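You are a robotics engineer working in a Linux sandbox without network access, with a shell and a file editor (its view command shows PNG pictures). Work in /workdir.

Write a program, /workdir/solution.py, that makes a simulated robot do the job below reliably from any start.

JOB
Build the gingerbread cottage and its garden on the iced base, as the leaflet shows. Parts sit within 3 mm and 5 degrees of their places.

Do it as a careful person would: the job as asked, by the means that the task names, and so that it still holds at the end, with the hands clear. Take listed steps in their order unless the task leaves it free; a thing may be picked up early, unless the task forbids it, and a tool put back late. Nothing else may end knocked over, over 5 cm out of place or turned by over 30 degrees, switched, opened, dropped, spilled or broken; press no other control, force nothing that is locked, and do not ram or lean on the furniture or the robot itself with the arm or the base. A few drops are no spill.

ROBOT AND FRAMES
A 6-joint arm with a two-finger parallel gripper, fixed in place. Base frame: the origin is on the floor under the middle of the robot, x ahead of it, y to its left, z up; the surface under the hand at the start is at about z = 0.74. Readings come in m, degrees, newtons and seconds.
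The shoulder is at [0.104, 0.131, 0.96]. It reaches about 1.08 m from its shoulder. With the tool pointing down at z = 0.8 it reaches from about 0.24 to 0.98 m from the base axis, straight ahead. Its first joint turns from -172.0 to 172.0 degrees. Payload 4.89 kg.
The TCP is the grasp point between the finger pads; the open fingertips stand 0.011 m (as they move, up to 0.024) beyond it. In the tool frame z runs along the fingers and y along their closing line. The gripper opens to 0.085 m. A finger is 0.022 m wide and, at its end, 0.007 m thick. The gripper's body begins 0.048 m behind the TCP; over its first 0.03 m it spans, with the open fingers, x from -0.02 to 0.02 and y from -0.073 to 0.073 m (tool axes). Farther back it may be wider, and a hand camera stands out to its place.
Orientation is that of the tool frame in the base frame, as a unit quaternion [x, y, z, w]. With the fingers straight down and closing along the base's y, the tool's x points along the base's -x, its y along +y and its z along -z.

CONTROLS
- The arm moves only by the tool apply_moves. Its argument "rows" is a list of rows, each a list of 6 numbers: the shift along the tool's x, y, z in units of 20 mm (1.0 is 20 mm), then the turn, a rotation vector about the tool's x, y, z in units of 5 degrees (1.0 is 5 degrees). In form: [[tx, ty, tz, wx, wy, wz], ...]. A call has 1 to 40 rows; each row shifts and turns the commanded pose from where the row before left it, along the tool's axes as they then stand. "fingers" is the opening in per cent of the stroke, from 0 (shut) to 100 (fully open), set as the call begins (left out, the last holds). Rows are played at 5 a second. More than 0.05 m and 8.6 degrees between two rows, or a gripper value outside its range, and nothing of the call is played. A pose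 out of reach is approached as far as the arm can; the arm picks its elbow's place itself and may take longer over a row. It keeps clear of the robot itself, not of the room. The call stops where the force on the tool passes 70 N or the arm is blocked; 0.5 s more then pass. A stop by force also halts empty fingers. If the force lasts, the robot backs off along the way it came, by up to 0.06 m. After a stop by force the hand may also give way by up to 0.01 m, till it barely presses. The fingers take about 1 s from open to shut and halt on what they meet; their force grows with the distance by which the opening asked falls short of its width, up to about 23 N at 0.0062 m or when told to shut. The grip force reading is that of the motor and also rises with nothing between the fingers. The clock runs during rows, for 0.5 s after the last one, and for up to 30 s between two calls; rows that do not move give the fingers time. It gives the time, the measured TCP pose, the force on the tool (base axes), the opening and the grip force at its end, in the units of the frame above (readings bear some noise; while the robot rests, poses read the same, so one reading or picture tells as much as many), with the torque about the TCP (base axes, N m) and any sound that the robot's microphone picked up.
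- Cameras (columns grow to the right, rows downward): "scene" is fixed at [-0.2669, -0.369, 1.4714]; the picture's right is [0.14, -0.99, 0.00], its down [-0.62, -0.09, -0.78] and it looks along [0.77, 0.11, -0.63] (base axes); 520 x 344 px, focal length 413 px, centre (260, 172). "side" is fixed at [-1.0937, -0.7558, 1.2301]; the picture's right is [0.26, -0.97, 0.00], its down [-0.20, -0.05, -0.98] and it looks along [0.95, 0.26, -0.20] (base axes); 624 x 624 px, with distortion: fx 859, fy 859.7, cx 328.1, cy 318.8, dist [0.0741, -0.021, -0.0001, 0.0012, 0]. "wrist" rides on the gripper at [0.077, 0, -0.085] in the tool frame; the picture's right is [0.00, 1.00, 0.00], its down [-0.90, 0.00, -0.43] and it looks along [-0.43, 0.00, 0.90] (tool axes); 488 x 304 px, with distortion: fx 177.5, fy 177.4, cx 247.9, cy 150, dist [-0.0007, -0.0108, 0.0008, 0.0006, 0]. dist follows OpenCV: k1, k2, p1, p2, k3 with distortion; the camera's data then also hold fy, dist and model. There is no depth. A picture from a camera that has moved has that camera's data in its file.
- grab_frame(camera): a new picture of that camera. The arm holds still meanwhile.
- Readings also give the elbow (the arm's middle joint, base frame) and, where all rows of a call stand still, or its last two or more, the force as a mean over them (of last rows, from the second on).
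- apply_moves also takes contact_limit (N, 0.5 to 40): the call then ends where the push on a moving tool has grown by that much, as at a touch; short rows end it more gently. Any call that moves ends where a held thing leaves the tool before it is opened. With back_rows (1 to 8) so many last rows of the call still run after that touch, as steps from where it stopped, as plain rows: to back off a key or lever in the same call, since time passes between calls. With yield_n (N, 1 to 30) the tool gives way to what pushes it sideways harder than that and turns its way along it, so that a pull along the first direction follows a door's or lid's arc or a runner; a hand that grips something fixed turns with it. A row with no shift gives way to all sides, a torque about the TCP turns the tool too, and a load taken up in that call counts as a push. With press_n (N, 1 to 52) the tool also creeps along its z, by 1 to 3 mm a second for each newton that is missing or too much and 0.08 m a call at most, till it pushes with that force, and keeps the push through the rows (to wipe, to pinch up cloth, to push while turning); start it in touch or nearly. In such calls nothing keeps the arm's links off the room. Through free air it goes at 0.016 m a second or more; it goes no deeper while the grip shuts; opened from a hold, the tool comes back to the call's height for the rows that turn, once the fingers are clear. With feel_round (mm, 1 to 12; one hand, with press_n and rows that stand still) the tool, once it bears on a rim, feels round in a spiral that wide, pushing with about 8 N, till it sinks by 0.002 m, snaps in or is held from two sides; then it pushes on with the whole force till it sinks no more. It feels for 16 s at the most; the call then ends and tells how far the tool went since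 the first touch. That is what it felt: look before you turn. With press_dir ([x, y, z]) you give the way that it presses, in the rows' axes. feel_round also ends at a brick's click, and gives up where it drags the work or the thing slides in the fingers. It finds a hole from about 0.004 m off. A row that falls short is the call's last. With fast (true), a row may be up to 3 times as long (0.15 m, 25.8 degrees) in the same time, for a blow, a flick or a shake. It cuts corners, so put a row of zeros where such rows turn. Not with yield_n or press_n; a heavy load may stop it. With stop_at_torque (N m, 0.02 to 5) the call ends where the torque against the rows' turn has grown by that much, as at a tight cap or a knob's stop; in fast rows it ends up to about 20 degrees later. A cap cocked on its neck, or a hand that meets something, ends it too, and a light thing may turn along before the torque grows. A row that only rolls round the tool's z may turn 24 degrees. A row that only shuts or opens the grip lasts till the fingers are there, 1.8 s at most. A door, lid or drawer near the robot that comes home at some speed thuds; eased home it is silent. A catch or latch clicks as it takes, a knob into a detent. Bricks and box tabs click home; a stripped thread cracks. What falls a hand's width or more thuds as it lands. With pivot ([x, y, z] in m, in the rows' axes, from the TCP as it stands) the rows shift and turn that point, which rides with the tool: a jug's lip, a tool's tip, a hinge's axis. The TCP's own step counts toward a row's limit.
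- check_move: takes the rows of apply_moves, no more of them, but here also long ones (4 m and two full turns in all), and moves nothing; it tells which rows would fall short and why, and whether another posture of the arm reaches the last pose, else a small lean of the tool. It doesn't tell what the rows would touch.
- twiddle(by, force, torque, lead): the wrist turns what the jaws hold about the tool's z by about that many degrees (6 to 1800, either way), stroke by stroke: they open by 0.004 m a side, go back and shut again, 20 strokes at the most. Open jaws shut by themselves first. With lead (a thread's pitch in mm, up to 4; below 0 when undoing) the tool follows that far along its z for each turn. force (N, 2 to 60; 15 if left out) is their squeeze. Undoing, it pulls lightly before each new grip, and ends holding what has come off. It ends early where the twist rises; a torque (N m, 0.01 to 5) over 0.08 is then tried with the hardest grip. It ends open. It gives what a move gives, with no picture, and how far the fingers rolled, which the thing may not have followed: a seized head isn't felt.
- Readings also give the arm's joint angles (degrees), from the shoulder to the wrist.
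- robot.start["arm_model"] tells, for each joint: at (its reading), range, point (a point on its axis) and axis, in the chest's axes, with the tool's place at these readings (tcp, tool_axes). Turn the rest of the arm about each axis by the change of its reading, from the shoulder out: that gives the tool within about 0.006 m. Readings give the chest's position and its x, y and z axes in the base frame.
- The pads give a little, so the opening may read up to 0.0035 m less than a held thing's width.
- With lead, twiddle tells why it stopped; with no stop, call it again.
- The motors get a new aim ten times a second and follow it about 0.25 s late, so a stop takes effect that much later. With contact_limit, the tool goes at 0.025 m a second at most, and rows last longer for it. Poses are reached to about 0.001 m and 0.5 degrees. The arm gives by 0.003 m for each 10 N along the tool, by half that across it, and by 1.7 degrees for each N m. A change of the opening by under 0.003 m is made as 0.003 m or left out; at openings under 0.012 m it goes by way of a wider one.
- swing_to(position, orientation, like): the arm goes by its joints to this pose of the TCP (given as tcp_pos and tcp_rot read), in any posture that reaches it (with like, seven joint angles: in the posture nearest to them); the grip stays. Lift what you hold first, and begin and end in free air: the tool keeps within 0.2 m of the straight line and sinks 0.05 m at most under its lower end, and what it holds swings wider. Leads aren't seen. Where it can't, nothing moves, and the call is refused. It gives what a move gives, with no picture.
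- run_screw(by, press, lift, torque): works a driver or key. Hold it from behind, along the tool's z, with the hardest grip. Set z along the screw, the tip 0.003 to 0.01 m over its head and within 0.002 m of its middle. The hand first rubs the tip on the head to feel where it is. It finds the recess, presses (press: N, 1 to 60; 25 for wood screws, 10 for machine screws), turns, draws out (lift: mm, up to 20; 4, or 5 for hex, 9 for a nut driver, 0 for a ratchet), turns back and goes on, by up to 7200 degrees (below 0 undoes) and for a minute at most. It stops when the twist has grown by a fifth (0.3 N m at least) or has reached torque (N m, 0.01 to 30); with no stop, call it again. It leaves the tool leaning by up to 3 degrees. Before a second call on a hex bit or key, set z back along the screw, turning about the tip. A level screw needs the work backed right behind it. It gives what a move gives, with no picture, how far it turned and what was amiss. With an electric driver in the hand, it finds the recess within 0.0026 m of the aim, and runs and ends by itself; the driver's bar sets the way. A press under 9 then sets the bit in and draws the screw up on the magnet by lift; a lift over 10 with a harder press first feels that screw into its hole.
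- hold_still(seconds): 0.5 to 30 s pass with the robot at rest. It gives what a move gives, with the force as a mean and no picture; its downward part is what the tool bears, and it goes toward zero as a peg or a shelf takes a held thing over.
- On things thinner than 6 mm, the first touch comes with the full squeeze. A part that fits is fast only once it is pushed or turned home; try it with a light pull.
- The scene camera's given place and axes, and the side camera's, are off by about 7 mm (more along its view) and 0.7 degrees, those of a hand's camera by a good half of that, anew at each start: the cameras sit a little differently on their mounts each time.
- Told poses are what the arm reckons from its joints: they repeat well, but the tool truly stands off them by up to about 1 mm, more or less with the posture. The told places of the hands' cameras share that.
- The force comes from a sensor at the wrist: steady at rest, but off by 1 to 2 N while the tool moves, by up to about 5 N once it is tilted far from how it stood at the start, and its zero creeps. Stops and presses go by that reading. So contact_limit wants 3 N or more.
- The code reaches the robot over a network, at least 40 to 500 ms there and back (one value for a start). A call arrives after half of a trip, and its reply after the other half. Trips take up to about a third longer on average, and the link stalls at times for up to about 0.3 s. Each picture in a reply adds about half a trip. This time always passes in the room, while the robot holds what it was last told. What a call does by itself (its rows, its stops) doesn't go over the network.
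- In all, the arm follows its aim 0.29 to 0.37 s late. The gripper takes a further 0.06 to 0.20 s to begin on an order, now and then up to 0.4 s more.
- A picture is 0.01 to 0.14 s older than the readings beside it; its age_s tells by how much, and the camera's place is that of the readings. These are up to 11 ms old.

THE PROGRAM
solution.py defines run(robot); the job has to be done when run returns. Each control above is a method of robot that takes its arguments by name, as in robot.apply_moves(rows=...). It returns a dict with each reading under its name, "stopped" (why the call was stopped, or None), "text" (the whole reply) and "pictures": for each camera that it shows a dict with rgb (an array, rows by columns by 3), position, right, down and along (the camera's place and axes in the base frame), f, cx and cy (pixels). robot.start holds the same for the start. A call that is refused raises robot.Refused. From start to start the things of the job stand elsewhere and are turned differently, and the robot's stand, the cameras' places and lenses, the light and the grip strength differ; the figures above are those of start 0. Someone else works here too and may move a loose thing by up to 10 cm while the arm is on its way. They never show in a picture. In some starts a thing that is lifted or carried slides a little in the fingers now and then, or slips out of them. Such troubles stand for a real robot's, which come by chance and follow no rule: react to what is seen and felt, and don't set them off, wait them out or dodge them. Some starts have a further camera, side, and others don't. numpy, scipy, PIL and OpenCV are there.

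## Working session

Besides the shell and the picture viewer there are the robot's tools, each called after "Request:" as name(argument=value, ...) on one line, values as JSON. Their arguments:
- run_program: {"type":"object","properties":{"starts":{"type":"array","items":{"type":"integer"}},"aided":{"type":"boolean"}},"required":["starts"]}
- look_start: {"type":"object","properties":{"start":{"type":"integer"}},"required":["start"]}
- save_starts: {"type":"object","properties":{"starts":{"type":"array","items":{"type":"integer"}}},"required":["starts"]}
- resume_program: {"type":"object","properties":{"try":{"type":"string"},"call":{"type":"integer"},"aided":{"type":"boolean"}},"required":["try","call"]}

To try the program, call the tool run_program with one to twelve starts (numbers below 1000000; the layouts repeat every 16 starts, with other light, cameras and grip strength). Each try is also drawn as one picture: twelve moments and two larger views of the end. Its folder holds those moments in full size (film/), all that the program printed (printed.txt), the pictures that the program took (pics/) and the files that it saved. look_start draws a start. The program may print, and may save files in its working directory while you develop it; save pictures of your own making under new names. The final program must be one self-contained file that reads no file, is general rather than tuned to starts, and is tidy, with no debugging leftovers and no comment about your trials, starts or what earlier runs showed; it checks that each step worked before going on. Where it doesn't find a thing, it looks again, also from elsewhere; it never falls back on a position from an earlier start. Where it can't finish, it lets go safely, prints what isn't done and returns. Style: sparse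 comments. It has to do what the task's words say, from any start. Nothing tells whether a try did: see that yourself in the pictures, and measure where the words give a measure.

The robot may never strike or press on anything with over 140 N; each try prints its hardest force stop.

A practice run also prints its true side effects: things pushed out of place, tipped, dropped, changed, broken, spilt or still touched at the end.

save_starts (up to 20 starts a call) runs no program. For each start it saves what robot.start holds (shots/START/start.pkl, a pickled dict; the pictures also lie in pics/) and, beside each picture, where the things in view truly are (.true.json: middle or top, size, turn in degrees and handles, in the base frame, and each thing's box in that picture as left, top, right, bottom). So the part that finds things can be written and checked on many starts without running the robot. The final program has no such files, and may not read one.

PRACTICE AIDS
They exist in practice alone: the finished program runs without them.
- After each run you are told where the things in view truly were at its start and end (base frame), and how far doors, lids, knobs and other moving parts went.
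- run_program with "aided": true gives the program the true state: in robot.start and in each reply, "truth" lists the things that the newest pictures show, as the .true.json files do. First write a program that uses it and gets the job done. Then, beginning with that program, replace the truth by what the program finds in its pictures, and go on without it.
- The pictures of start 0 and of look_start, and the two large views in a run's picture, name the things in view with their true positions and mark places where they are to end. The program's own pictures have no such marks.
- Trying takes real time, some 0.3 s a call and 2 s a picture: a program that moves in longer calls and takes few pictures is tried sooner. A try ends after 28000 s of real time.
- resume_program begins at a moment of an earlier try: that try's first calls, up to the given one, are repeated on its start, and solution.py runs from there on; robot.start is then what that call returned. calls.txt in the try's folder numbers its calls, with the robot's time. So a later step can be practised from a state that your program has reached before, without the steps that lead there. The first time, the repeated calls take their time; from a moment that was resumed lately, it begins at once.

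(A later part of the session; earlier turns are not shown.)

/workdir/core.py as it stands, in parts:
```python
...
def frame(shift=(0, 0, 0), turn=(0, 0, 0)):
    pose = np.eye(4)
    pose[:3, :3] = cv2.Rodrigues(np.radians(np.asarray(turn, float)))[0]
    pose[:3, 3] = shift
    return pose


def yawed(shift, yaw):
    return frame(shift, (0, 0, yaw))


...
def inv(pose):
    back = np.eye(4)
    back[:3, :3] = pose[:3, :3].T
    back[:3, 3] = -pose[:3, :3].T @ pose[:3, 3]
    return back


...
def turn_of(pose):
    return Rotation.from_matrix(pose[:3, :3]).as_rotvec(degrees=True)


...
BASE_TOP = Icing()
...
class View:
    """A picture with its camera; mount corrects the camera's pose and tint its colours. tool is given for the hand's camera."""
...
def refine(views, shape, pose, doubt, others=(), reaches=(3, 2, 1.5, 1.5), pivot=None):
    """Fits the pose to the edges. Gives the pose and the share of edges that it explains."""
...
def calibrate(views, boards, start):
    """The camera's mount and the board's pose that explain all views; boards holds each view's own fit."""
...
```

```bash
cd /workdir && cat > tmp/cal.py <<'E'
import sys,glob,pickle,numpy as np
sys.path.insert(0,'/workdir')
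from core import *
np.set_printoptions(linewidth=200,suppress=True,precision=2)
def snap(v,o): return o+35.355*round((v-o)/35.355)
def load(d):
    L=pickle.load(open(d+'/log.pkl','rb'))
    fs=[f for f in L['fits'][1:8] if f[1]=='BASE_TOP'][:6]
    views=[View(*L['views'][f[0][0]]) for f in fs]; boards=[f[3] for f in fs]
    b=L['fits'][-1][6]
    true=yawed((snap(b[0,3],526.8),snap(b[1,3],-314.6),750),-135)
    return L,views,boards,L['fits'][0][3],true
if __name__=='__main__':
  for d in sys.argv[1:]:
    L,views,boards,start,true=load('runs/'+d)
    print(d, 'dist',views[0].dist,'f',views[0].focal,views[0].centre)
    for v,b in zip(views,boards):
        b2,sh=refine([v],BASE_TOP,b,(50,)*6,reaches=(2,1.5,1.5))
        m=inv(v.told)@true@inv(b2)@v.told
        p=L['views'][[i for i,w in enumerate(L['views']) if w[2] is not None and np.allclose(w[2],v.tool)][0]][0]
        print('  mount',m[:3,3],turn_of(m),'share %.2f'%sh,'pic-tool',np.array(p['position'])*1000-v.told[:3,3],turn_of(inv(v.tool)@v.told), p.get('age_s'))
    mount,board,miss=calibrate(views,boards,start)
    e=inv(true)@board
    print('  ->',mount[:3,3],turn_of(mount),e[:3,3],turn_of(e),miss)
E
python3 tmp/cal.py 054_start75 054_start67 054_start68 054_start65 045_start31
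```

```text
054_start75 dist [-0.   -0.01  0.    0.    0.  ] f [177.5 177.4] [247.4 149.5]
  mount [ 0.29 -0.31  4.67] [0.07 0.11 0.15] share 1.00 pic-tool [ 0.53 -0.4  -0.69] [-19.98 -20.18  88.39] 0.028
  mount [-0.06  0.47  4.66] [0.22 0.03 0.13] share 0.99 pic-tool [ 0.47 -1.45 -0.73] [-19.94 -19.96  88.24] 0.026
  mount [-1.06 -0.79  4.52] [ 0.13 -0.13  0.07] share 1.00 pic-tool [ 0.4  -1.01 -0.7 ] [-20.11 -19.99  88.36] 0.055
  mount [-1.27 -0.19  4.02] [ 0.12 -0.25  0.06] share 0.99 pic-tool [ 0.45 -0.54 -0.69] [-20.19 -19.9   88.36] 0.042
  mount [-1.02  1.62  5.27] [-0.06  0.05  0.21] share 1.00 pic-tool [ 0.86 -0.93 -0.57] [-19.89 -19.89  88.31] 0.039
  mount [-1.17  1.23  5.  ] [-0.1   0.25  0.14] share 1.00 pic-tool [ 0.65 -0.79 -0.4 ] [-19.85 -19.88  88.3 ] 0.04
  -> [-2.21  0.4   5.05] [ 0.07  0.34 -0.73] [ 1.51  0.55 -0.25] [0.   0.   0.91] 0.17058855542557155
054_start67 dist [-0.   -0.01  0.    0.    0.  ] f [177.5 177.4] [247.4 149.5]
  mount [-2.4  -0.67 -2.32] [-0.44 -0.17  0.07] share 0.97 pic-tool [-1.28 -0.87 -0.79] [-20.01 -19.88  88.33] 0.032
  mount [-1.94  0.77 -1.64] [-0.23 -0.25 -0.11] share 0.99 pic-tool [-0.77 -1.21 -0.41] [-19.96 -19.72  88.44] 0.042
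  mount [-1.94  0.64 -1.69] [-0.22 -0.02  0.08] share 0.99 pic-tool [-1.13 -0.98 -1.06] [-19.92 -20.05  88.34] 0.032
  mount [-2.12  1.03 -2.  ] [-0.17  0.11  0.16] share 0.93 pic-tool [-1.54 -1.19 -0.74] [-19.83 -19.95  88.29] 0.05
  mount [-1.78  0.57 -1.95] [-0.07 -0.23 -0.07] share 1.00 pic-tool [-0.68 -0.86 -0.76] [-20.1  -20.01  88.42] 0.055
  mount [-2.21 -0.27 -2.37] [-0.12 -0.19  0.03] share 1.00 pic-tool [-1.   -1.12 -0.43] [-20.16 -20.03  88.38] 0.044
  -> [-1.64 -0.17 -0.81] [-0.18 -0.19  0.03] [-0.62 -0.38 -1.38] [ 0.    0.   -0.03] 0.16346718858321782
054_start68 dist [-0.   -0.01  0.    0.    0.  ] f [177.5 177.4] [247.4 149.5]
  mount [ 2.8  -2.88  2.88] [ 0.07  0.21 -0.22] share 0.97 pic-tool [-1.8   0.23 -0.82] [-20.04 -19.91  88.35] 0.03
  mount [ 3.67 -2.45  3.22] [ 0.01  0.15 -0.21] share 0.99 pic-tool [-0.78  0.21 -0.64] [-19.92 -19.9   88.41] 0.053
  mount [ 3.3  -2.44  2.76] [ 0.19  0.26 -0.18] share 1.00 pic-tool [-1.52  0.28 -0.82] [-19.89 -20.06  88.33] 0.034
  mount [ 2.92 -2.11  2.76] [ 0.24  0.29 -0.15] share 0.97 pic-tool [-1.43  0.58 -0.91] [-19.9  -20.04  88.31] 0.056
  mount [ 3.26 -2.25  2.93] [ 0.15  0.09 -0.28] share 1.00 pic-tool [-1.37  0.3  -0.72] [-20.   -19.91  88.43] 0.027
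  mount [ 2.88 -2.58  2.9 ] [ 0.18  0.1  -0.19] share 0.99 pic-tool [-1.39 -0.05 -0.59] [-20.   -19.95  88.26] 0.037
  -> [ 4.03 -2.86  3.95] [ 0.15 -0.08  0.4 ] [ 0.01 -0.32 -1.15] [ 0.    0.   -0.65] 0.14695911896927194
054_start65 dist [-0.   -0.01  0.    0.    0.  ] f [177.5 177.4] [247.4 149.5]
  mount [ 6.61 -0.62 -3.67] [-0.19  0.41 -0.05] share 0.99 pic-tool [ 0.27 -0.88 -0.68] [-19.91 -20.02  88.48] 0.089
  mount [ 6.54 -0.2  -3.49] [-0.07  0.41 -0.05] share 0.97 pic-tool [ 0.44 -0.98 -0.72] [-19.97 -20.02  88.34] 0.088
  mount [ 6.08  0.01 -3.71] [-0.01  0.45 -0.1 ] share 0.98 pic-tool [ 0.19 -1.17 -0.57] [-19.93 -20.02  88.36] 0.109
  mount [ 5.94 -0.08 -3.66] [-0.03  0.4  -0.05] share 0.99 pic-tool [ 0.1  -0.74 -0.49] [-19.99 -20.08  88.37] 0.078
  mount [ 7.06  0.08 -3.33] [-0.12  0.34 -0.08] share 0.99 pic-tool [ 0.33 -0.39 -0.73] [-19.96 -20.05  88.51] 0.092
  mount [ 6.98  0.14 -3.28] [-0.06  0.24 -0.08] share 0.99 pic-tool [ 0.38 -0.91 -1.02] [-20.   -19.91  88.43] 0.081
  -> [ 6.48  0.03 -3.47] [-0.05  0.36 -0.04] [ 0.28  0.18 -0.03] [ 0.    0.   -0.01] 0.14550452012294665
045_start31 dist [-0.   -0.01  0.    0.    0.  ] f [177.5 177.4] [247.4 149.5]
  mount [-1.28  4.4   1.17] [0.12 0.25 0.19] share 1.00 pic-tool [ 0.69  0.44 -0.63] [-19.97 -19.99  88.31] 0.089
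  mount [-0.68  5.07  1.49] [0.18 0.26 0.2 ] share 1.00 pic-tool [ 1.21  0.54 -0.97] [-19.85 -19.99  88.38] 0.098
  mount [-1.25  4.53  1.32] [0.28 0.2  0.2 ] share 0.99 pic-tool [ 1.93  0.73 -0.86] [-20.08 -20.1   88.34] 0.11
  mount [-1.6   5.09  1.41] [0.33 0.17 0.19] share 1.00 pic-tool [ 1.5   0.52 -1.29] [-20.09 -19.95  88.38] 0.094
  mount [-1.83  5.64  1.86] [0.3  0.39 0.27] share 1.00 pic-tool [ 0.78 -0.24 -1.19] [-20.01 -19.99  88.5 ] 0.09
  mount [-1.31  5.04  1.47] [0.12 0.24 0.2 ] share 1.00 pic-tool [ 0.63 -0.23 -1.05] [-19.98 -19.97  88.42] 0.098
  -> [-0.77  4.86  2.04] [0.25 0.03 0.74] [ 0.58  0.06 -0.59] [ 0.    0.   -0.56] 0.15007743426312858
```

```bash
cd /workdir && cat > tmp/cal2.py <<'E'
import sys,glob,pickle,numpy as np
sys.path.insert(0,'/workdir'); sys.path.insert(0,'/workdir/tmp')
from cal import *
from multiprocessing import Pool
def one(d):
    L,views,boards,start,true=load(d)
    ix=[f[0][0] for f in L['fits'][1:8] if f[1]=='BASE_TOP'][:6]
    free=[refine([v],BASE_TOP,b,(50,)*6,reaches=(2,1.5,1.5))[0] for v,b in zip(views,boards)]
    old=calibrate(views,boards,start)
    return dict(d=d,told=[v.told for v in views],pic=[np.array(L['views'][i][0]['position'])*1000 for i in ix],free=free,boards=boards,start=start,true=true,old=old)
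if __name__=='__main__':
    seen={}
    for d in sorted(glob.glob('runs/04[0-7]_start*')+glob.glob('runs/05[024]_start*')):
        if 'mount [' in open(d+'/printed.txt').read(): seen[d.split('start')[1]]=d
    pickle.dump(Pool(6).map(one,list(seen.values())),open('tmp/cal.pkl','wb'))
E
python3 tmp/cal2.py; cat > tmp/cal3.py <<'E'
import sys,pickle,numpy as np
sys.path.insert(0,'/workdir')
from core import *
np.set_printoptions(linewidth=200,suppress=True,precision=2)
R=pickle.load(open('tmp/cal.pkl','rb'))
def solve(r,key,usepic,ws,wr,prior=0):
    told=[t.copy() for t in r['told']]
    if usepic:
        off=np.mean([p-t[:3,3] for p,t in zip(r['pic'],told)],0)
        for t,p in zip(told,r['pic']): t[:3,3]=p-off
    seen=[inv(t0)@b for t0,b in zip(r['told'],r[key])]
    def un(v): return frame(v[:3],v[3:6]), r['start']@yawed(v[6:9],v[9])
    def mis(v):
        m,b=un(v)
        es=[inv(b)@t@m@s for t,s in zip(told,seen)]
        return np.concatenate([np.r_[e[:3,3]/ws,turn_of(e)/wr] for e in es]+[v[3:6]*prior])
    f=least_squares(mis,np.zeros(10)); m,b=un(f.x); e=inv(r['true'])@b
    res=f.fun[:-3].reshape(-1,6)*np.r_[[ws]*3,np.ones(3)*wr]
    return np.r_[e[:3,3],turn_of(e)[2]],res,m
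e=np.array([np.r_[(inv(r['true'])@r['old'][1])[:3,3],turn_of(inv(r['true'])@r['old'][1])[2]] for r in R]); print('old',e.mean(0),e.std(0),abs(e).max(0))
for key in ('free','boards'):
  for usepic in (0,1):
    for ws,wr,pr in ((0.5,0.5,0),(0.5,0.1,0),(0.5,0.05,0),(0.5,0.1,3),(0.5,np.array([.1,.1,.05]),3)):
        o=[solve(r,key,usepic,ws,wr,pr) for r in R]; e=np.array([x[0] for x in o])
        print(key,usepic,ws,wr,pr,e.mean(0),e.std(0),abs(e).max(0),'res',np.vstack([x[1] for x in o]).std(0))
E
python3 tmp/cal3.py
```

```text
old [ 0.07  0.11 -0.63 -0.05] [0.5  0.41 0.44 0.24] [1.62 1.28 1.63 0.91]
free 0 0.5 0.5 0 [ 0.09  0.1  -0.69 -0.01] [0.49 0.39 0.48 0.16] [1.55 1.23 1.83 0.59] res [0.13 0.12 0.19 0.1  0.08 0.02]
free 0 0.5 0.1 0 [ 0.09  0.1  -0.69  0.06] [0.49 0.39 0.48 0.14] [1.55 1.23 1.83 0.39] res [0.13 0.12 0.19 0.1  0.08 0.02]
free 0 0.5 0.05 0 [ 0.09  0.1  -0.69  0.06] [0.49 0.39 0.48 0.14] [1.55 1.23 1.83 0.39] res [0.13 0.12 0.19 0.1  0.08 0.02]
free 0 0.5 0.1 3 [ 0.09  0.1  -0.69  0.03] [0.49 0.39 0.48 0.12] [1.55 1.22 1.83 0.31] res [0.13 0.12 0.19 0.1  0.08 0.02]
free 0 0.5 [0.1  0.1  0.05] 3 [ 0.09  0.1  -0.69  0.03] [0.49 0.39 0.48 0.12] [1.55 1.22 1.83 0.3 ] res [0.13 0.12 0.19 0.1  0.08 0.02]
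free 1 0.5 0.5 0 [ 0.07  0.09 -0.04  0.01] [0.49 0.39 0.44 0.15] [1.52 1.22 1.7  0.31] res [0.11 0.11 0.19 0.1  0.08 0.02]
free 1 0.5 0.1 0 [ 0.07  0.09 -0.03  0.06] [0.49 0.39 0.44 0.14] [1.53 1.22 1.7  0.39] res [0.11 0.11 0.19 0.1  0.08 0.02]
free 1 0.5 0.05 0 [ 0.07  0.09 -0.03  0.06] [0.49 0.39 0.44 0.14] [1.53 1.22 1.7  0.39] res [0.11 0.11 0.19 0.1  0.08 0.02]
free 1 0.5 0.1 3 [ 0.07  0.09 -0.04  0.03] [0.49 0.39 0.44 0.12] [1.54 1.22 1.7  0.3 ] res [0.11 0.11 0.19 0.1  0.08 0.02]
free 1 0.5 [0.1  0.1  0.05] 3 [ 0.07  0.09 -0.04  0.03] [0.49 0.39 0.44 0.12] [1.53 1.22 1.7  0.3 ] res [0.11 0.11 0.19 0.1  0.08 0.02]
boards 0 0.5 0.5 0 [ 0.08  0.12 -0.76 -0.  ] [0.65 0.52 0.47 0.15] [1.55 1.49 1.64 0.59] res [0.13 0.12 0.19 0.1  0.08 0.02]
boards 0 0.5 0.1 0 [ 0.08  0.12 -0.75  0.06] [0.65 0.52 0.47 0.13] [1.55 1.49 1.64 0.37] res [0.13 0.12 0.19 0.1  0.08 0.02]
boards 0 0.5 0.05 0 [ 0.08  0.12 -0.75  0.06] [0.65 0.52 0.47 0.13] [1.55 1.49 1.64 0.38] res [0.13 0.12 0.19 0.1  0.08 0.02]
boards 0 0.5 0.1 3 [ 0.08  0.12 -0.75  0.03] [0.65 0.52 0.47 0.12] [1.55 1.49 1.64 0.31] res [0.13 0.12 0.19 0.1  0.08 0.02]
boards 0 0.5 [0.1  0.1  0.05] 3 [ 0.08  0.12 -0.75  0.03] [0.65 0.52 0.47 0.12] [1.55 1.49 1.64 0.3 ] res [0.13 0.12 0.19 0.1  0.08 0.02]
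boards 1 0.5 0.5 0 [ 0.07  0.11 -0.1   0.02] [0.64 0.52 0.51 0.16] [1.53 1.49 1.7  0.32] res [0.13 0.12 0.21 0.1  0.08 0.02]
boards 1 0.5 0.1 0 [ 0.07  0.11 -0.1   0.06] [0.64 0.52 0.51 0.13] [1.53 1.49 1.7  0.37] res [0.14 0.13 0.21 0.1  0.08 0.02]
boards 1 0.5 0.05 0 [ 0.07  0.11 -0.1   0.06] [0.64 0.52 0.51 0.13] [1.53 1.49 1.7  0.38] res [0.14 0.13 0.21 0.1  0.08 0.02]
boards 1 0.5 0.1 3 [ 0.07  0.11 -0.1   0.03] [0.64 0.52 0.51 0.12] [1.54 1.49 1.7  0.3 ] res [0.14 0.13 0.21 0.1  0.08 0.02]
boards 1 0.5 [0.1  0.1  0.05] 3 [ 0.07  0.11 -0.1   0.03] [0.64 0.52 0.51 0.12] [1.54 1.49 1.7  0.29] res [0.14 0.13 0.21 0.1  0.08 0.02]
```

```bash
cd /workdir && ls && cat build.sh && wc -l src/*.py && cat src/10_geometry.py src/20_vision.py
```

```text
build.sh
core.py
pics
runs
shots
solution.py
src
start0
tmp
#!/bin/bash
cd /workdir
cat src/[0-9]*.py > core.py
if [ "$1" = final ]; then cp core.py solution.py; else cat core.py src/dbg.py $1 > solution.py; fi
python3 -c "import solution"
  265 src/10_geometry.py
  391 src/20_vision.py
  154 src/30_arm.py
  375 src/40_bench.py
  735 src/50_parts.py
   99 src/dbg.py
 2019 total
"""Builds the gingerbread cottage and its garden. Lengths are in mm, angles in degrees.

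The board frame has its origin on the board under the middle of the iced base, x toward the
garden, y toward the back of the cottage and z up.
"""
import contextlib
import copy
import itertools

import cv2
import numpy as np
from scipy.optimize import least_squares
from scipy.spatial.transform import Rotation

UP = np.array([0.0, 0.0, 1.0])


class Trouble(Exception):
    """A step did not work."""


class Slipped(Trouble):
    """The held part has left the fingers."""


# ---------------------------------------------------------------- poses

def frame(shift=(0, 0, 0), turn=(0, 0, 0)):
    pose = np.eye(4)
    pose[:3, :3] = cv2.Rodrigues(np.radians(np.asarray(turn, float)))[0]
    pose[:3, 3] = shift
    return pose


def yawed(shift, yaw):
    return frame(shift, (0, 0, yaw))


def from_axes(origin, x, z):
    z = unit(z)
    y = unit(np.cross(z, x))
    pose = frame(origin)
    pose[:3, :3] = np.column_stack([np.cross(y, z), y, z])
    return pose


def levelled(pose):
    """The pose, rolled about its y till its x is level."""
    x = np.cross(pose[:3, 1], UP)
    return from_axes(pose[:3, 3], x, np.cross(x, pose[:3, 1]))


def inv(pose):
    back = np.eye(4)
    back[:3, :3] = pose[:3, :3].T
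    back[:3, 3] = -pose[:3, :3].T @ pose[:3, 3]
    return back


def carry(pose, points):
    return np.asarray(points, float) @ pose[:3, :3].T + pose[:3, 3]


def turn_of(pose):
    return Rotation.from_matrix(pose[:3, :3]).as_rotvec(degrees=True)


def raised(pose, height):
    return frame(UP * height) @ pose


def unit(v):
    v = np.asarray(v, float)
    return v / np.maximum(np.linalg.norm(v, axis=-1, keepdims=True), 1e-9)


def gap(a, b):
    """Distance and angle between two poses."""
    return np.linalg.norm(a[:3, 3] - b[:3, 3]), np.linalg.norm(turn_of(inv(a) @ b))


def angle(a, b):
    return np.degrees(np.arccos(np.clip(unit(a) @ unit(b), -1, 1)))


def span(reach, step):
    count = int(round(reach / step))
    return np.arange(-count, count + 1) * step


# ---------------------------------------------------------------- shapes

def line(a, b, spacing=2.0, inset=1.0):
    """Rows of point and tangent along a straight edge."""
    a, b = np.asarray(a, float), np.asarray(b, float)
    length = np.linalg.norm(b - a)
    if length < 3 * inset:
        return np.zeros((0, 6))
    at = np.linspace(inset, length - inset, max(2, int(length / spacing)))
    way = (b - a) / length
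    return np.column_stack([a + at[:, None] * way, np.tile(way, (len(at), 1))])


def ring(centre, axis, radius, count):
    basis = from_axes(centre, np.roll(axis, 1) + (0.3, 0.5, 0.1), axis)[:3, :3]
    turn = np.linspace(0, 2 * np.pi, count, endpoint=False)
    out = np.column_stack([np.cos(turn), np.sin(turn), 0 * turn]) @ basis.T
    return np.column_stack([centre + radius * out, np.cross(basis[:, 2], out)])


class Prism:
    """An outline in x and z, drawn out along y."""
    GRAIN = 0.25

    def __init__(self, outline, half):
        self.outline, self.half = np.array(outline, float), half
        low, high = self.outline.min(0), self.outline.max(0)
        self.low, self.high = np.array([low[0], -half, low[1]]), np.array([high[0], half, high[1]])
        self.middle = (self.low + self.high) / 2
        self.corner = low - 2
        filled = np.zeros(((high - low + 4) / self.GRAIN).astype(int)[::-1] + 1, np.uint8)
        cv2.fillPoly(filled, [np.round((self.outline - self.corner) / self.GRAIN).astype(np.int32)], 1)
        self.inside = cv2.erode(filled, np.ones((3, 3), np.uint8)) > 0
        self.outside = cv2.distanceTransform(1 - filled, cv2.DIST_L2, 5) * self.GRAIN
        rims = []
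        for before, here, after in zip(np.roll(self.outline, 1, 0), self.outline, np.roll(self.outline, -1, 0)):
            rims += [line((here[0], y, here[1]), (after[0], y, after[1])) for y in (-half, half)]
            if unit(here - before) @ unit(after - here) < 0.6:
                rims.append(line((here[0], -half, here[1]), (here[0], half, here[1]), min(2.0, half / 5)))
        self.rims = np.vstack(rims)

    def edges(self, eye):
        return self.rims[~self.hides(self.rims[:, :3], eye)]

    def face(self, spacing):
        """Evenly spread points of the middle plane."""
        xs, zs = (self.middle[k] + span(self.high[k] - self.middle[k] - spacing / 2, spacing) for k in (0, 2))
        points = np.array([(x, 0, z) for x in xs for z in zs])
        return points[self.inside[self.cell(points)]]

    def cell(self, points):
        index = np.round((points[..., ::2] - self.corner) / self.GRAIN).astype(int)
        index = np.clip(index, 0, np.array(self.inside.shape[::-1]) - 1)
        return index[..., 1], index[..., 0]

    def hides(self, points, eye):
        ray = eye - points
        ray = np.where(abs(ray) < 1e-6, 1e-6, ray)
        ends = np.stack([(self.low + 0.02 - points) / ray, (self.high - 0.02 - points) / ray])
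        enter, leave = np.maximum(ends.min(0).max(1), 0), np.minimum(ends.max(0).min(1), 1)
        at = enter[:, None] + (leave - enter)[:, None] * np.linspace(0, 1, 40)
        samples = points[:, None] + at[..., None] * ray[:, None]
        return (leave > enter) & self.inside[self.cell(samples)].any(1)

    def distance(self, points):
        near = np.clip(points, self.low, self.high)
        return np.hypot(np.linalg.norm(points - near, axis=-1), self.outside[self.cell(near)])


def box(half_x, half_y, bottom, top):
    return Prism([(-half_x, bottom), (half_x, bottom), (half_x, top), (-half_x, top)], half_y)


def biscuit(right_half):
    return Prism(right_half + [(-x, z) for x, z in right_half[::-1] if x], 3.5)


class Round:
    """Balls (centre, radius) and rods (end, end, radius); their edges depend on the view."""

    def __init__(self, balls=(), rods=()):
        self.balls = [(np.array(c, float), r) for c, r in balls]
        self.rods = [(np.array(a, float), np.array(b, float), r) for a, b, r in rods]

    def edges(self, eye):
        rims = []
        for centre, radius in self.balls:
            sine = radius / np.linalg.norm(eye - centre)
            way = unit(eye - centre)
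            rims.append(ring(centre + way * radius * sine, way, radius * np.sqrt(1 - sine ** 2), 48))
        for a, b, radius in self.rods:
            way = unit(b - a)
            out = eye - a - way * ((eye - a) @ way)
            sine = radius / max(np.linalg.norm(out), radius)
            side = np.cross(way, unit(out)) * np.sqrt(1 - sine ** 2)
            for sign in (-1, 1):
                offset = radius * (unit(out) * sine + sign * side)
                rims.append(line(a + offset, b + offset))
            rims += [ring(end, way, radius, 20) for end in (a, b)]
        rims = np.vstack(rims)
        return rims[~self.hides(rims[:, :3], eye)]

    def distance(self, points):
        apart = [np.linalg.norm(points - centre, axis=-1) - radius for centre, radius in self.balls]
        for a, b, radius in self.rods:
            way, length = unit(b - a), np.linalg.norm(b - a)
            along = (points - a) @ way
            across = np.linalg.norm(points - a - along[..., None] * way, axis=-1)
            apart.append(np.maximum(across - radius, abs(along - length / 2) - length / 2))
        return np.min(apart, axis=0)

    def hides(self, points, eye):
        samples = points[:, None] + unit(eye - points)[:, None] * np.arange(0.5, 90, 1.5)[:, None]
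        return (self.distance(samples) < -0.2).any(1)


class Group:
    """A shape with attachments that hide things and take up room, but show no edges."""

    def __init__(self, main, *others):
        self.main, self.all = main, (main, *others)

    def edges(self, eye):
        rims = self.main.edges(eye)
        return rims[~self.hides(rims[:, :3], eye)]

    def hides(self, points, eye):
        return np.any([shape.hides(points, eye) for shape in self.all], axis=0)

    def distance(self, points):
        return np.min([shape.distance(points) for shape in self.all], axis=0)


class Icing:
    """The edges of the base's white top; the white lies to the left of each tangent."""
    bright_left = True

    def __init__(self):
        rims = [line((-105, -95, ICING), (105, -95, ICING), 5), line((125, -75, ICING), (125, 75, ICING), 5),
                line((105, 95, ICING), (-105, 95, ICING), 5), line((-125, 75, ICING), (-125, -75, ICING), 5)]
        for cut in CUTS:
            cut = np.column_stack([cut, np.full(len(cut), ICING)])
            rims += [line(a, b, 3, 2) for a, b in zip(cut, np.roll(cut, -1, 0))]
        self.rims = np.vstack(rims + [ring(np.array([*HOLE, ICING]), -UP, 3.4, 12)])

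    def edges(self, eye):
        return self.rims


TABLE = 740.0
BOARD_THICKNESS = 10.0
ICING = 18.0
SLOT_FLOOR = 8.0
HOUSE = np.array([-30.0, 5.0])
TREE = np.array([78.0, -35.0])
HOLE = np.array([82.0, 52.0])
CROSS_ARM = np.array([(-4.2, 4.2), (-4.2, 18.7), (4.2, 18.7)])
CUTS = [HOUSE + (x, 0) + np.array([(-4.2, -58.7), (-4.2, 58.7), (4.2, 58.7), (4.2, -58.7)]) for x in (-42, 42)]
CUTS.append(TREE + np.vstack([CROSS_ARM @ yawed((0, 0, 0), 90 * k)[:2, :2] for k in range(4)]))

BASE_TOP = Icing()
WALL = biscuit([(58, 0), (58, 66), (46.2, 66), (44.2, 64), (44.2, 36), (35.8, 36), (35.8, 64), (33.8, 66)])
GABLE = biscuit([(37.8, 0), (37.8, 28), (46.2, 28), (46.2, 0), (60, 0), (60, 52), (70.5, 62.5), (63.5, 69.5),
                 (56, 62), (0, 118)])
TREE_SIDE = [(18, 0), (18, 12), (32, 12), (20, 38), (27, 38), (14.5, 60), (20, 60)]
NOTCHED_TREE = biscuit(TREE_SIDE + [(11.5, 82), (6.2, 82), (4.2, 80), (4.2, 40)])
POINTED_TREE = biscuit([(4.2, 42), (4.2, 0)] + TREE_SIDE + [(0, 104)])
GUMDROP = np.array([0.0, 0.0, 17.0])
ROOF = Group(box(38, 62, 0, 6), Round(balls=[(GUMDROP, 9)], rods=[((0, 0, 6), GUMDROP, 9)]))
STICK = Round(rods=[((0, -60, 0), (0, 60, 0), 6)])
STRIPE_PITCH = 15.0
BALL = Round(balls=[((0, 0, 0), 14.4)])
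TIP = np.array([0.0, 0.0, -66.0])
LOLLIPOP = Round(balls=[((0, 0, 0), 14.4), (TIP + 1.2 * UP, 1.2)], rods=[((0, 0, -14), (0, 0, -61), 2.5)])
NIB = Group(Round(balls=[(2.5 * UP, 2.5)]), Round(rods=[(2.5 * UP, 60 * UP, 2.6)]))


# ---------------------------------------------------------------- the hand

CAMERA = frame((77, 0, -85), (0, -25.5, 0))


def fingertip(opening):
    """How far the fingertips stand beyond the TCP."""
    return np.sqrt(57.5 ** 2 - (opening / 2 - 5.7) ** 2) - 33.0


def finger_hulls(opening):
    """Corner points of the fingers' convex pieces, in the tool frame."""
    tip, inner = fingertip(opening), opening / 2
    pieces = [[(11, inner, tip), (11, inner + 8, tip), (11, inner, tip - 38), (11, inner + 16, tip - 30)],
              [(14, inner + 1, tip - 38), (14, inner + 16, tip - 28), (14, inner + 33, tip - 48),
               (14, inner + 1, tip - 50)],
              [(20, inner + 3, tip - 48), (20, inner + 32, tip - 48), (20, 72, -70), (20, 7, -75)]]
    hulls = [np.array([(sx * x, side * y, z) for x, y, z in piece for sx in (-1, 1)])
             for piece in pieces for side in (-1, 1)]
    return hulls + [np.array(list(itertools.product((-20, 20), (-30, 30), (-48, -75))))]


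# ---------------------------------------------------------------- pictures

RANDOM = np.random.default_rng(0)
DISC = cv2.getStructuringElement(cv2.MORPH_ELLIPSE, (5, 5))


class View:
    """A picture with its camera; mount corrects the camera's pose and tint its colours. tool is given for the hand's camera."""

    def __init__(self, picture, mount=np.eye(4), tool=None, opening=None, tint=1.0):
        axes = Rotation.from_matrix(np.column_stack([picture[k] for k in ('right', 'down', 'along')]))
        eye = np.array(picture['position']) * 1000 if tool is None else carry(tool, CAMERA[:3, 3])
        self.told = frame(eye, axes.as_rotvec(degrees=True))
        self.pose, self.tool = self.told @ mount, tool
        self.focal = np.array([picture['f'], picture.get('fy', picture['f'])])
        self.centre = np.array([picture['cx'], picture['cy']]) - 0.5
        self.dist = np.array(picture.get('dist', np.zeros(5)), float)
        self.take((picture['rgb'] * tint).astype(np.float32))
        self.free = np.zeros(self.rgb.shape[:2], np.uint8)
        self.free[3:-3, 3:-3] = 1
        if tool is not None:
            for hull in finger_hulls(opening):
                pixels = np.round(self.project(carry(tool, hull))).astype(np.int32)
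                cv2.fillConvexPoly(self.free, cv2.convexHull(pixels), 0)
            self.free = cv2.erode(self.free, np.ones((5, 5), np.uint8))

    def take(self, rgb):
        self.rgb, soft = rgb, cv2.GaussianBlur(rgb, (0, 0), 0.5)
        self.level = cv2.GaussianBlur(rgb.mean(2), (0, 0), 2.5) + 25
        self.slopes = [cv2.Scharr(soft, cv2.CV_32F, *way) / 32 for way in ((1, 0), (0, 1))]

    def unpiped(self):
        """This view without its thin white lines."""
        view = copy.copy(self)
        view.take(cv2.morphologyEx(self.rgb, cv2.MORPH_OPEN, DISC))
        return view

    @property
    def eye(self):
        return self.pose[:3, 3]

    def project(self, points, pose=None):
        local = carry(inv(self.pose if pose is None else pose), points)
        depth = np.maximum(local[..., 2], 1.0)
        x, y = local[..., 0] / depth, local[..., 1] / depth
        k1, k2, p1, p2, k3 = self.dist
        r2 = np.minimum(x * x + y * y, 3.6)
        radial = 1 + r2 * (k1 + r2 * (k2 + r2 * k3))
        bent = np.stack([x * radial + 2 * p1 * x * y + p2 * (r2 + 2 * x * x),
                         y * radial + p1 * (r2 + 2 * y * y) + 2 * p2 * x * y], -1)
        return np.clip(bent * self.focal + self.centre, -5000, 5000)

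    def ray(self, pixel):
        matrix = np.array([[self.focal[0], 0, self.centre[0]], [0, self.focal[1], self.centre[1]], [0, 0, 1]])
        x, y = cv2.undistortPoints(np.array([[pixel]], float), matrix, self.dist)[0, 0]
        return unit(self.pose[:3, :3] @ (x, y, 1))

    def at_height(self, pixel, height):
        ray = self.ray(pixel)
        return self.eye + ray * (height - self.eye[2]) / min(ray[2], -0.05)

    @staticmethod
    def sample(image, pixels, how=cv2.INTER_LINEAR):
        grid = pixels.reshape(-1, pixels.shape[-2], 2).astype(np.float32)
        return cv2.remap(image, grid, None, how).reshape(pixels.shape[:-1] + image.shape[2:])

    def shows(self, pixels):
        return self.sample(self.free, pixels, cv2.INTER_NEAREST) > 0

    def colours(self, points):
        """Colours at these points, and where they are in plain view."""
        pixels = self.project(points)
        return self.sample(self.rgb, pixels), self.shows(pixels)
< truncated lines 385-392 >
....edges(carry(inv(pose), self.eye))
        points = carry(pose, rims[:, :3])
        if not len(points):
            return rims
        keep = self.shows(self.project(points))
        for other, where in others:
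            back = inv(where)
            keep &= ~other.hides(carry(back, points), carry(back, self.eye))
        return rims[keep]

    def outline(self, points, tangents):
        """Pixels of edge points and the normals there, to the left of the tangents."""
        pixels = self.project(points)
        way = unit(self.project(points + 0.1 * tangents) - pixels)
        return pixels, way[..., ::-1] * (1, -1)

    def match(self, shape, pose, others, reach):
        """Model points, with the nearest clear edge in the picture for each."""
        rims = self.visible_edges(shape, pose, others)
        if not len(rims):
            return np.zeros((0, 3)), np.zeros((0, 2)), np.zeros((0, 2)), np.zeros(0)
        pixels, normals = self.outline(carry(pose, rims[:, :3]), rims[:, 3:] @ pose[:3, :3].T)
        offsets = span(reach + 0.25, 0.25)
        profile = self.contrast(pixels[:, None] + offsets[:, None] * normals[:, None], normals[:, None],
                                getattr(shape, 'bright_left', False), cv2.INTER_CUBIC)
        left, middle, right = profile[:, :-2], profile[:, 1:-1], profile[:, 2:]
        peaks = middle * (middle > left) * (middle >= right)
        best = (peaks * np.exp(-(offsets[1:-1] / reach) ** 2)).argmax(1)
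        left, middle, right, peak = (a[np.arange(len(best)), best] for a in (left, middle, right, peaks))
        offset = offsets[1 + best] + 0.125 * (right - left) / np.maximum(2 * middle - left - right, 1e-3) * (peak > 0)
        strength = peak / self.sample(self.level, pixels)
        return rims[:, :3], pixels + offset[:, None] * normals, normals, np.clip((strength - 0.015) / 0.06, 0, 1)


def search(views, shape, poses, others=()):
    """The one of these poses whose edges lie best on the pictures' edges."""
    poses = np.array(poses)
    middle = poses[len(poses) // 2]
    score = np.zeros(len(poses))
    for view in views:
        rims = view.visible_edges(shape, middle, others)
        rims = rims[::max(1, len(rims) // 200)]
        for first in range(0, len(poses) if len(rims) else 0, 2000):
            turns = poses[first:first + 2000, :3, :3].transpose(0, 2, 1)
            points = rims[:, :3] @ turns + poses[first:first + 2000, None, :3, 3]
            pixels, normals = view.outline(points, rims[:, 3:] @ turns)
            strength = view.contrast(pixels, normals, getattr(shape, 'bright_left', False))
            strength = strength / (view.sample(view.level, pixels) + 1) * view.shows(pixels)
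            score[first:first + 2000] += (strength / (strength + 0.06)).sum(1)
    return poses[score.argmax()]


def around(pose, **spans):
    """Poses near this one; x, y, z shift along its axes and rx, ry, rz turn about them."""
    steps = [span(*spans[key]) if key in spans else [0.0] for key in ('x', 'y', 'z', 'rx', 'ry', 'rz')]
    steps = np.array(list(itertools.product(*steps)))
    moves = np.tile(np.eye(4), (len(steps), 1, 1))
    moves[:, :3, 3] = steps[:, :3]
    moves[:, :3, :3] = Rotation.from_rotvec(steps[:, 3:], degrees=True).as_matrix()
    return pose @ moves


def jitter(count, shift, turn):
    moves = np.tile(np.eye(4), (count, 1, 1))
    moves[:, :3, 3] = RANDOM.normal(0, shift, (count, 3))
    moves[:, :3, :3] = Rotation.from_rotvec(RANDOM.normal(0, turn, (count, 3)), degrees=True).as_matrix()
    return moves


def refine(views, shape, pose, doubt, others=(), reaches=(3, 2, 1.5, 1.5), pivot=None):
    """Fits the pose to the edges. Gives the pose and the share of edges that it explains."""
    doubt, pivot = np.array(doubt, float), pose if pivot is None else pivot
    free = doubt > 0
    values = np.zeros(free.sum())

    def moved(values):
        step = np.zeros(6)
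        step[free] = values
        return pivot @ frame(step[:3], step[3:]) @ inv(pivot) @ pose

    for reach in reaches:
        matches = [view.match(shape, moved(values), others, reach) for view in views]
        weight = np.concatenate([m[3] for m in matches])
        if weight.sum() < 8:
            return pose, 0.0

        def misses(values):
            now = moved(values)
            return np.concatenate([((view.project(carry(now, points)) - found) * normals).sum(1)
                                   for view, (points, found, normals, _) in zip(views, matches)])

        for _ in range(4):
            miss = misses(values)
            slope = np.column_stack([(misses(values + step) - miss) / 0.01 for step in 0.01 * np.eye(len(values))])
            trust = weight / (1 + (miss / (0.25 * reach)) ** 2) ** 2
            normal = slope.T @ (slope * trust[:, None]) + np.diag(doubt[free] ** -2)
            values = values - np.linalg.solve(normal, slope.T @ (trust * miss) + values * doubt[free] ** -2)
    return moved(values), float(np.mean((weight > 0.2) & (abs(misses(values)) < 0.8)))


def spot_base(view, height, centre, reach, grain):
    """Matches the base's pattern in the picture as seen from above. Gives a score and the board's pose."""
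    grid = np.stack(np.meshgrid(span(reach, grain), span(reach, grain)), -1) + centre
    colours, seen = view.colours(np.dstack([grid, np.full(grid.shape[:2], height + ICING)]))
    if seen.sum() < 100:
        return -1.0, None
    white = np.log(colours.min(2) + 20)
    white[~seen] = np.median(white[seen])
    pattern = np.full((341, 341), -0.5, np.float32)
    cv2.rectangle(pattern, (170 - 105, 170 - 75), (170 + 105, 170 + 75), 0.0, 40)
    cv2.rectangle(pattern, (170 - 105, 170 - 75), (170 + 105, 170 + 75), 0.0, -1)
    cv2.fillPoly(pattern, [np.round(cut + 170).astype(np.int32) for cut in CUTS], -1.2)
    pattern = cv2.GaussianBlur(pattern, (0, 0), grain / 2)
    used = np.zeros_like(pattern)
    used[170 - 110:170 + 111, 170 - 140:170 + 141] = 1
    steps = span(180, grain)
    local = np.stack(np.meshgrid(steps, steps), -1)
    best = (-1.0, None)
    for yaw in range(0, 360, 3):
        pixels = local @ yawed((0, 0, 0), yaw)[:2, :2] + 170
        scores = cv2.matchTemplate(white, View.sample(pattern, pixels), cv2.TM_CCOEFF_NORMED,
                                   mask=View.sample(used, pixels, cv2.INTER_NEAREST))
        scores[~(abs(scores) <= 1)] = -1
        row, column = np.unravel_index(scores.argmax(), scores.shape)
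        if scores[row, column] > best[0]:
            place = grid[row + len(steps) // 2, column + len(steps) // 2]
            best = (float(scores[row, column]), yawed((*place, height), yaw))
    return best


def is_red(rgb):
    red, green, blue = np.moveaxis(rgb + 4, -1, 0)
    return (red > 1.9 * green) & (blue > 0.72 * green) & (red > 60)


def is_orange(rgb):
    red, green, blue = np.moveaxis(rgb + 4, -1, 0)
    return (blue < 0.3 * red) & (green > 0.36 * red) & (green < 0.8 * red) & (red > 0.55 * np.percentile(red, 70))


def is_brown(rgb):
    red, green, blue = np.moveaxis(rgb + 4, -1, 0)
    return (green > 0.36 * red) & (green < 0.7 * red) & (blue < 0.8 * green) & (blue < 0.5 * red)


def is_green(rgb):
    red, green, blue = np.moveaxis(rgb + 4, -1, 0)
    return (green > 1.25 * red) & (green > 1.4 * blue)


def patch(view, test, known):
    """A picture that is 1 where the colour shows, -1 where it doesn't, and 0 on the fingers and known parts."""
    covered = 1 - view.free
    for shape, pose in known:
        rims = shape.edges(carry(inv(pose), view.eye))
        if len(rims):
            pixels = np.round(view.project(carry(pose, rims[:, :3]))).astype(np.int32)
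            cv2.fillConvexPoly(covered, cv2.convexHull(pixels), 1)
    covered = cv2.dilate(covered, DISC)
    mask = cv2.morphologyEx(cv2.medianBlur(test(view.rgb).astype(np.uint8), 3), cv2.MORPH_CLOSE, DISC) * (1 - covered)
    cv2.drawContours(mask, cv2.findContours(mask, cv2.RETR_EXTERNAL, cv2.CHAIN_APPROX_NONE)[0], -1, 1, -1)
    return (2 * mask.astype(np.float32) - 1) * (1 - covered)


def climb(rate, poses, sizes, counts):
    """A narrowing random search from the best of these poses. Gives those that are left, the best first."""
    scores = rate(poses)
    for size, count in zip(np.geomspace(*sizes, 20), np.geomspace(*counts, 20).astype(int)):
        poses = poses[np.argsort(-scores)[:count], None]
        trials = np.concatenate([poses, poses @ jitter(60, 0.5 * size, size)], 1)
        rates = rate(trials)
        poses, scores = trials[np.arange(count), rates.argmax(1)], rates.max(1)
    return poses[np.argsort(-scores)]


def best_covers(views, patches, shape, point):
    """Poses near the point in which a biscuit covers the most of its colour and has the same outline."""
    face = shape.face(np.sqrt(np.prod((shape.high - shape.low)[::2])) / 10) - shape.middle
    rims = shape.rims[shape.rims[:, 1] == shape.half]
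    rims = rims[::len(rims) // 50] - (*shape.middle, 0, 0, 0)
    soft = [cv2.GaussianBlur(mask, (0, 0), 2) for mask in patches]
    apart = [sum(cv2.distanceTransform(np.uint8(mask == side), cv2.DIST_L2, 5) for side in (-1, 1)) for mask in patches]

    def cover(poses):
        points = face @ poses[..., :3, :3].swapaxes(-1, -2) + poses[..., None, :3, 3]
        return sum((abs((unit(view.eye - poses[..., :3, 3]) * poses[..., :3, 1]).sum(-1)) + 0.2)
                   * view.sample(mask, view.project(points)).mean(-1) for view, mask in zip(views, soft))

    def outline(poses):
        score = 4 * cover(poses)
        for view, distances in zip(views, apart):
            sight = (view.eye - poses[..., None, :3, 3]) @ poses[..., :3, :3] - rims[:, :3]
            points = np.broadcast_to(rims[:, :3], sight.shape).copy()
            points[..., 1] *= np.sign(sight[..., 1] * (sight[..., 2] * rims[:, 3] - sight[..., 0] * rims[:, 5]))
            pixels = view.project(points @ poses[..., :3, :3].swapaxes(-1, -2) + poses[..., None, :3, 3])
            score = score - np.minimum(view.sample(distances, pixels), 5).mean(-1)
        return score

    rests = np.array([yawed(point, yaw) @ frame(turn=(lean, 0, 0)) for yaw in range(0, 360, 10) for lean in (0, 45, 90)])
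    poses = climb(cover, np.vstack([rests @ jitter(len(rests), 10, 10) for _ in range(30)]), (10, 3), (80, 20))
    poses = np.vstack([poses, poses @ frame(turn=(0, 180, 0))])
    return climb(outline, poses, (5, 0.5), (40, 4))[:3] @ frame(-shape.middle)


def striped(views, poses, lanes=(-4.5, 0, 4.5)):
    """The share of the candy stick's length that shows its red stripes on white in each pose."""
    along = (np.arange(64) - 31.5) * STRIPE_PITCH / 8
    wave = np.exp(2j * np.pi * np.arange(8) / 8) / 8
    middle, axis = poses[..., None, :3, 3], poses[..., None, :3, 1]
    score = 0
    for view, lane in itertools.product(views, lanes):
        colours, seen = view.colours(middle + along[:, None] * axis + lane * unit(np.cross(axis, middle - view.eye)))
        red, blue = (np.log((colours[..., k] + 20) / (colours[..., 1] + 20)).reshape(*poses.shape[:-2], 8, 8) for k in (0, 2))
        white = (blue > -0.22) & (red > 0) & seen.reshape(red.shape)
        beats = red @ wave * white.all(-1) * (red.min(-1) < 0.12)
        in_step = (beats * np.exp(-1j * np.angle(beats.sum(-1, keepdims=True)))).real
        score = score + np.tanh(in_step / 0.02).mean(-1)
    return score / len(views) / len(lanes)


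def stripiest(views, points):
    """The pose near these points that looks most like the candy stick, and how much so."""
    poses = np.tile(np.eye(4), (len(points), 1, 1))
    poses[:, :3, 3] = points
    poses[:, :3, :3] = Rotation.from_euler('xz', RANDOM.normal(0, (15, 360), (len(points), 2)), degrees=True).as_matrix()
    rough = climb(lambda poses: striped(views, poses, [0]), poses, (8, 1), (100, 2))[0]
    best = climb(lambda poses: striped(views, poses), around(rough, x=(4, 2), y=(30, 2), z=(6, 2)), (2, 0.3), (20, 1))
    return levelled(best[0]), striped(views, best)[0]


def whitest(views, poses):
    """The one of these poses of the lollipop whose stick is most white beside its surroundings."""
    along = np.arange(-62, -18, 2.0)[:, None]
    score = np.zeros(len(poses))
    for view in views:
        middle = poses[:, None, :3, 3] + along * poses[:, None, :3, 2]
        aside = 5.5 * unit(np.cross(poses[:, None, :3, 2], middle - view.eye))
        (on, seen), (left, _), (right, _) = (view.colours(middle + k * aside) for k in (0, -1, 1))
        lead = np.log((on.min(2) + 20) / (np.maximum(left.min(2), right.min(2)) + 20))
        score += (np.clip(lead, -0.1, 0.2) * seen).sum(1)
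    return poses[score.argmax()]


def blobs(view, test, height, radius):
    """Pixels of round patches of a colour that may be this large, at this height or somewhat above it."""
    mask = cv2.morphologyEx(test(view.rgb).astype(np.uint8), cv2.MORPH_CLOSE, np.ones((3, 3), np.uint8))
    found = []
    for contour in cv2.findContours(mask, cv2.RETR_EXTERNAL, cv2.CHAIN_APPROX_NONE)[0]:
        pixel, sides, _ = cv2.minAreaRect(contour)
        across = 2 * radius * view.focal[0] / carry(inv(view.pose), view.at_height(pixel, height))[2]
        if 0.45 * across < min(sides) + 1 < 2.2 * across and max(sides) < 3 * across:
            found.append(pixel)
    return found


def middles(mask):
    """Pixels in the middle of the larger pieces of a patch."""
    _, _, stats, centres = cv2.connectedComponentsWithStats(cv2.erode(np.uint8(mask > 0), np.ones((2, 2), np.uint8)))
    return list(centres[1:][stats[1:, cv2.CC_STAT_AREA] > 50])


def crossings(views, marks, tolerance):
    """Points where lines of sight nearly meet, through a marked pixel in each view."""
    found = []
    for pixels in itertools.product(*marks):
        across = [np.eye(3) - np.outer(ray, ray) for ray in (view.ray(pixel) for view, pixel in zip(views, pixels))]
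        point = np.linalg.lstsq(sum(across), sum(matrix @ view.eye for matrix, view in zip(across, views)), rcond=None)[0]
        if all(np.linalg.norm(matrix @ (point - view.eye)) < tolerance for matrix, view in zip(across, views)):
            found.append(point)
    return found


def calibrate(views, boards, start):
    """The camera's mount and the board's pose that explain all views; boards holds each view's own fit."""
    matches = [view.match(BASE_TOP, board, (), 2) for view, board in zip(views, boards)]

    def unpack(values):
        return frame(values[:3], values[3:6]), start @ yawed(values[6:9], values[9])

    def misses(values):
        mount, board = unpack(values)
        return np.concatenate([((view.project(carry(board, points), view.told @ mount) - found) * normals).sum(1)
                               * weight for view, (points, found, normals, weight) in zip(views, matches)])

    rough = least_squares(misses, np.zeros(10), loss='soft_l1', f_scale=0.5)
    fine = least_squares(misses, rough.x, loss='cauchy', f_scale=0.3)
    return (*unpack(fine.x), float(np.median(abs(fine.fun))))
```

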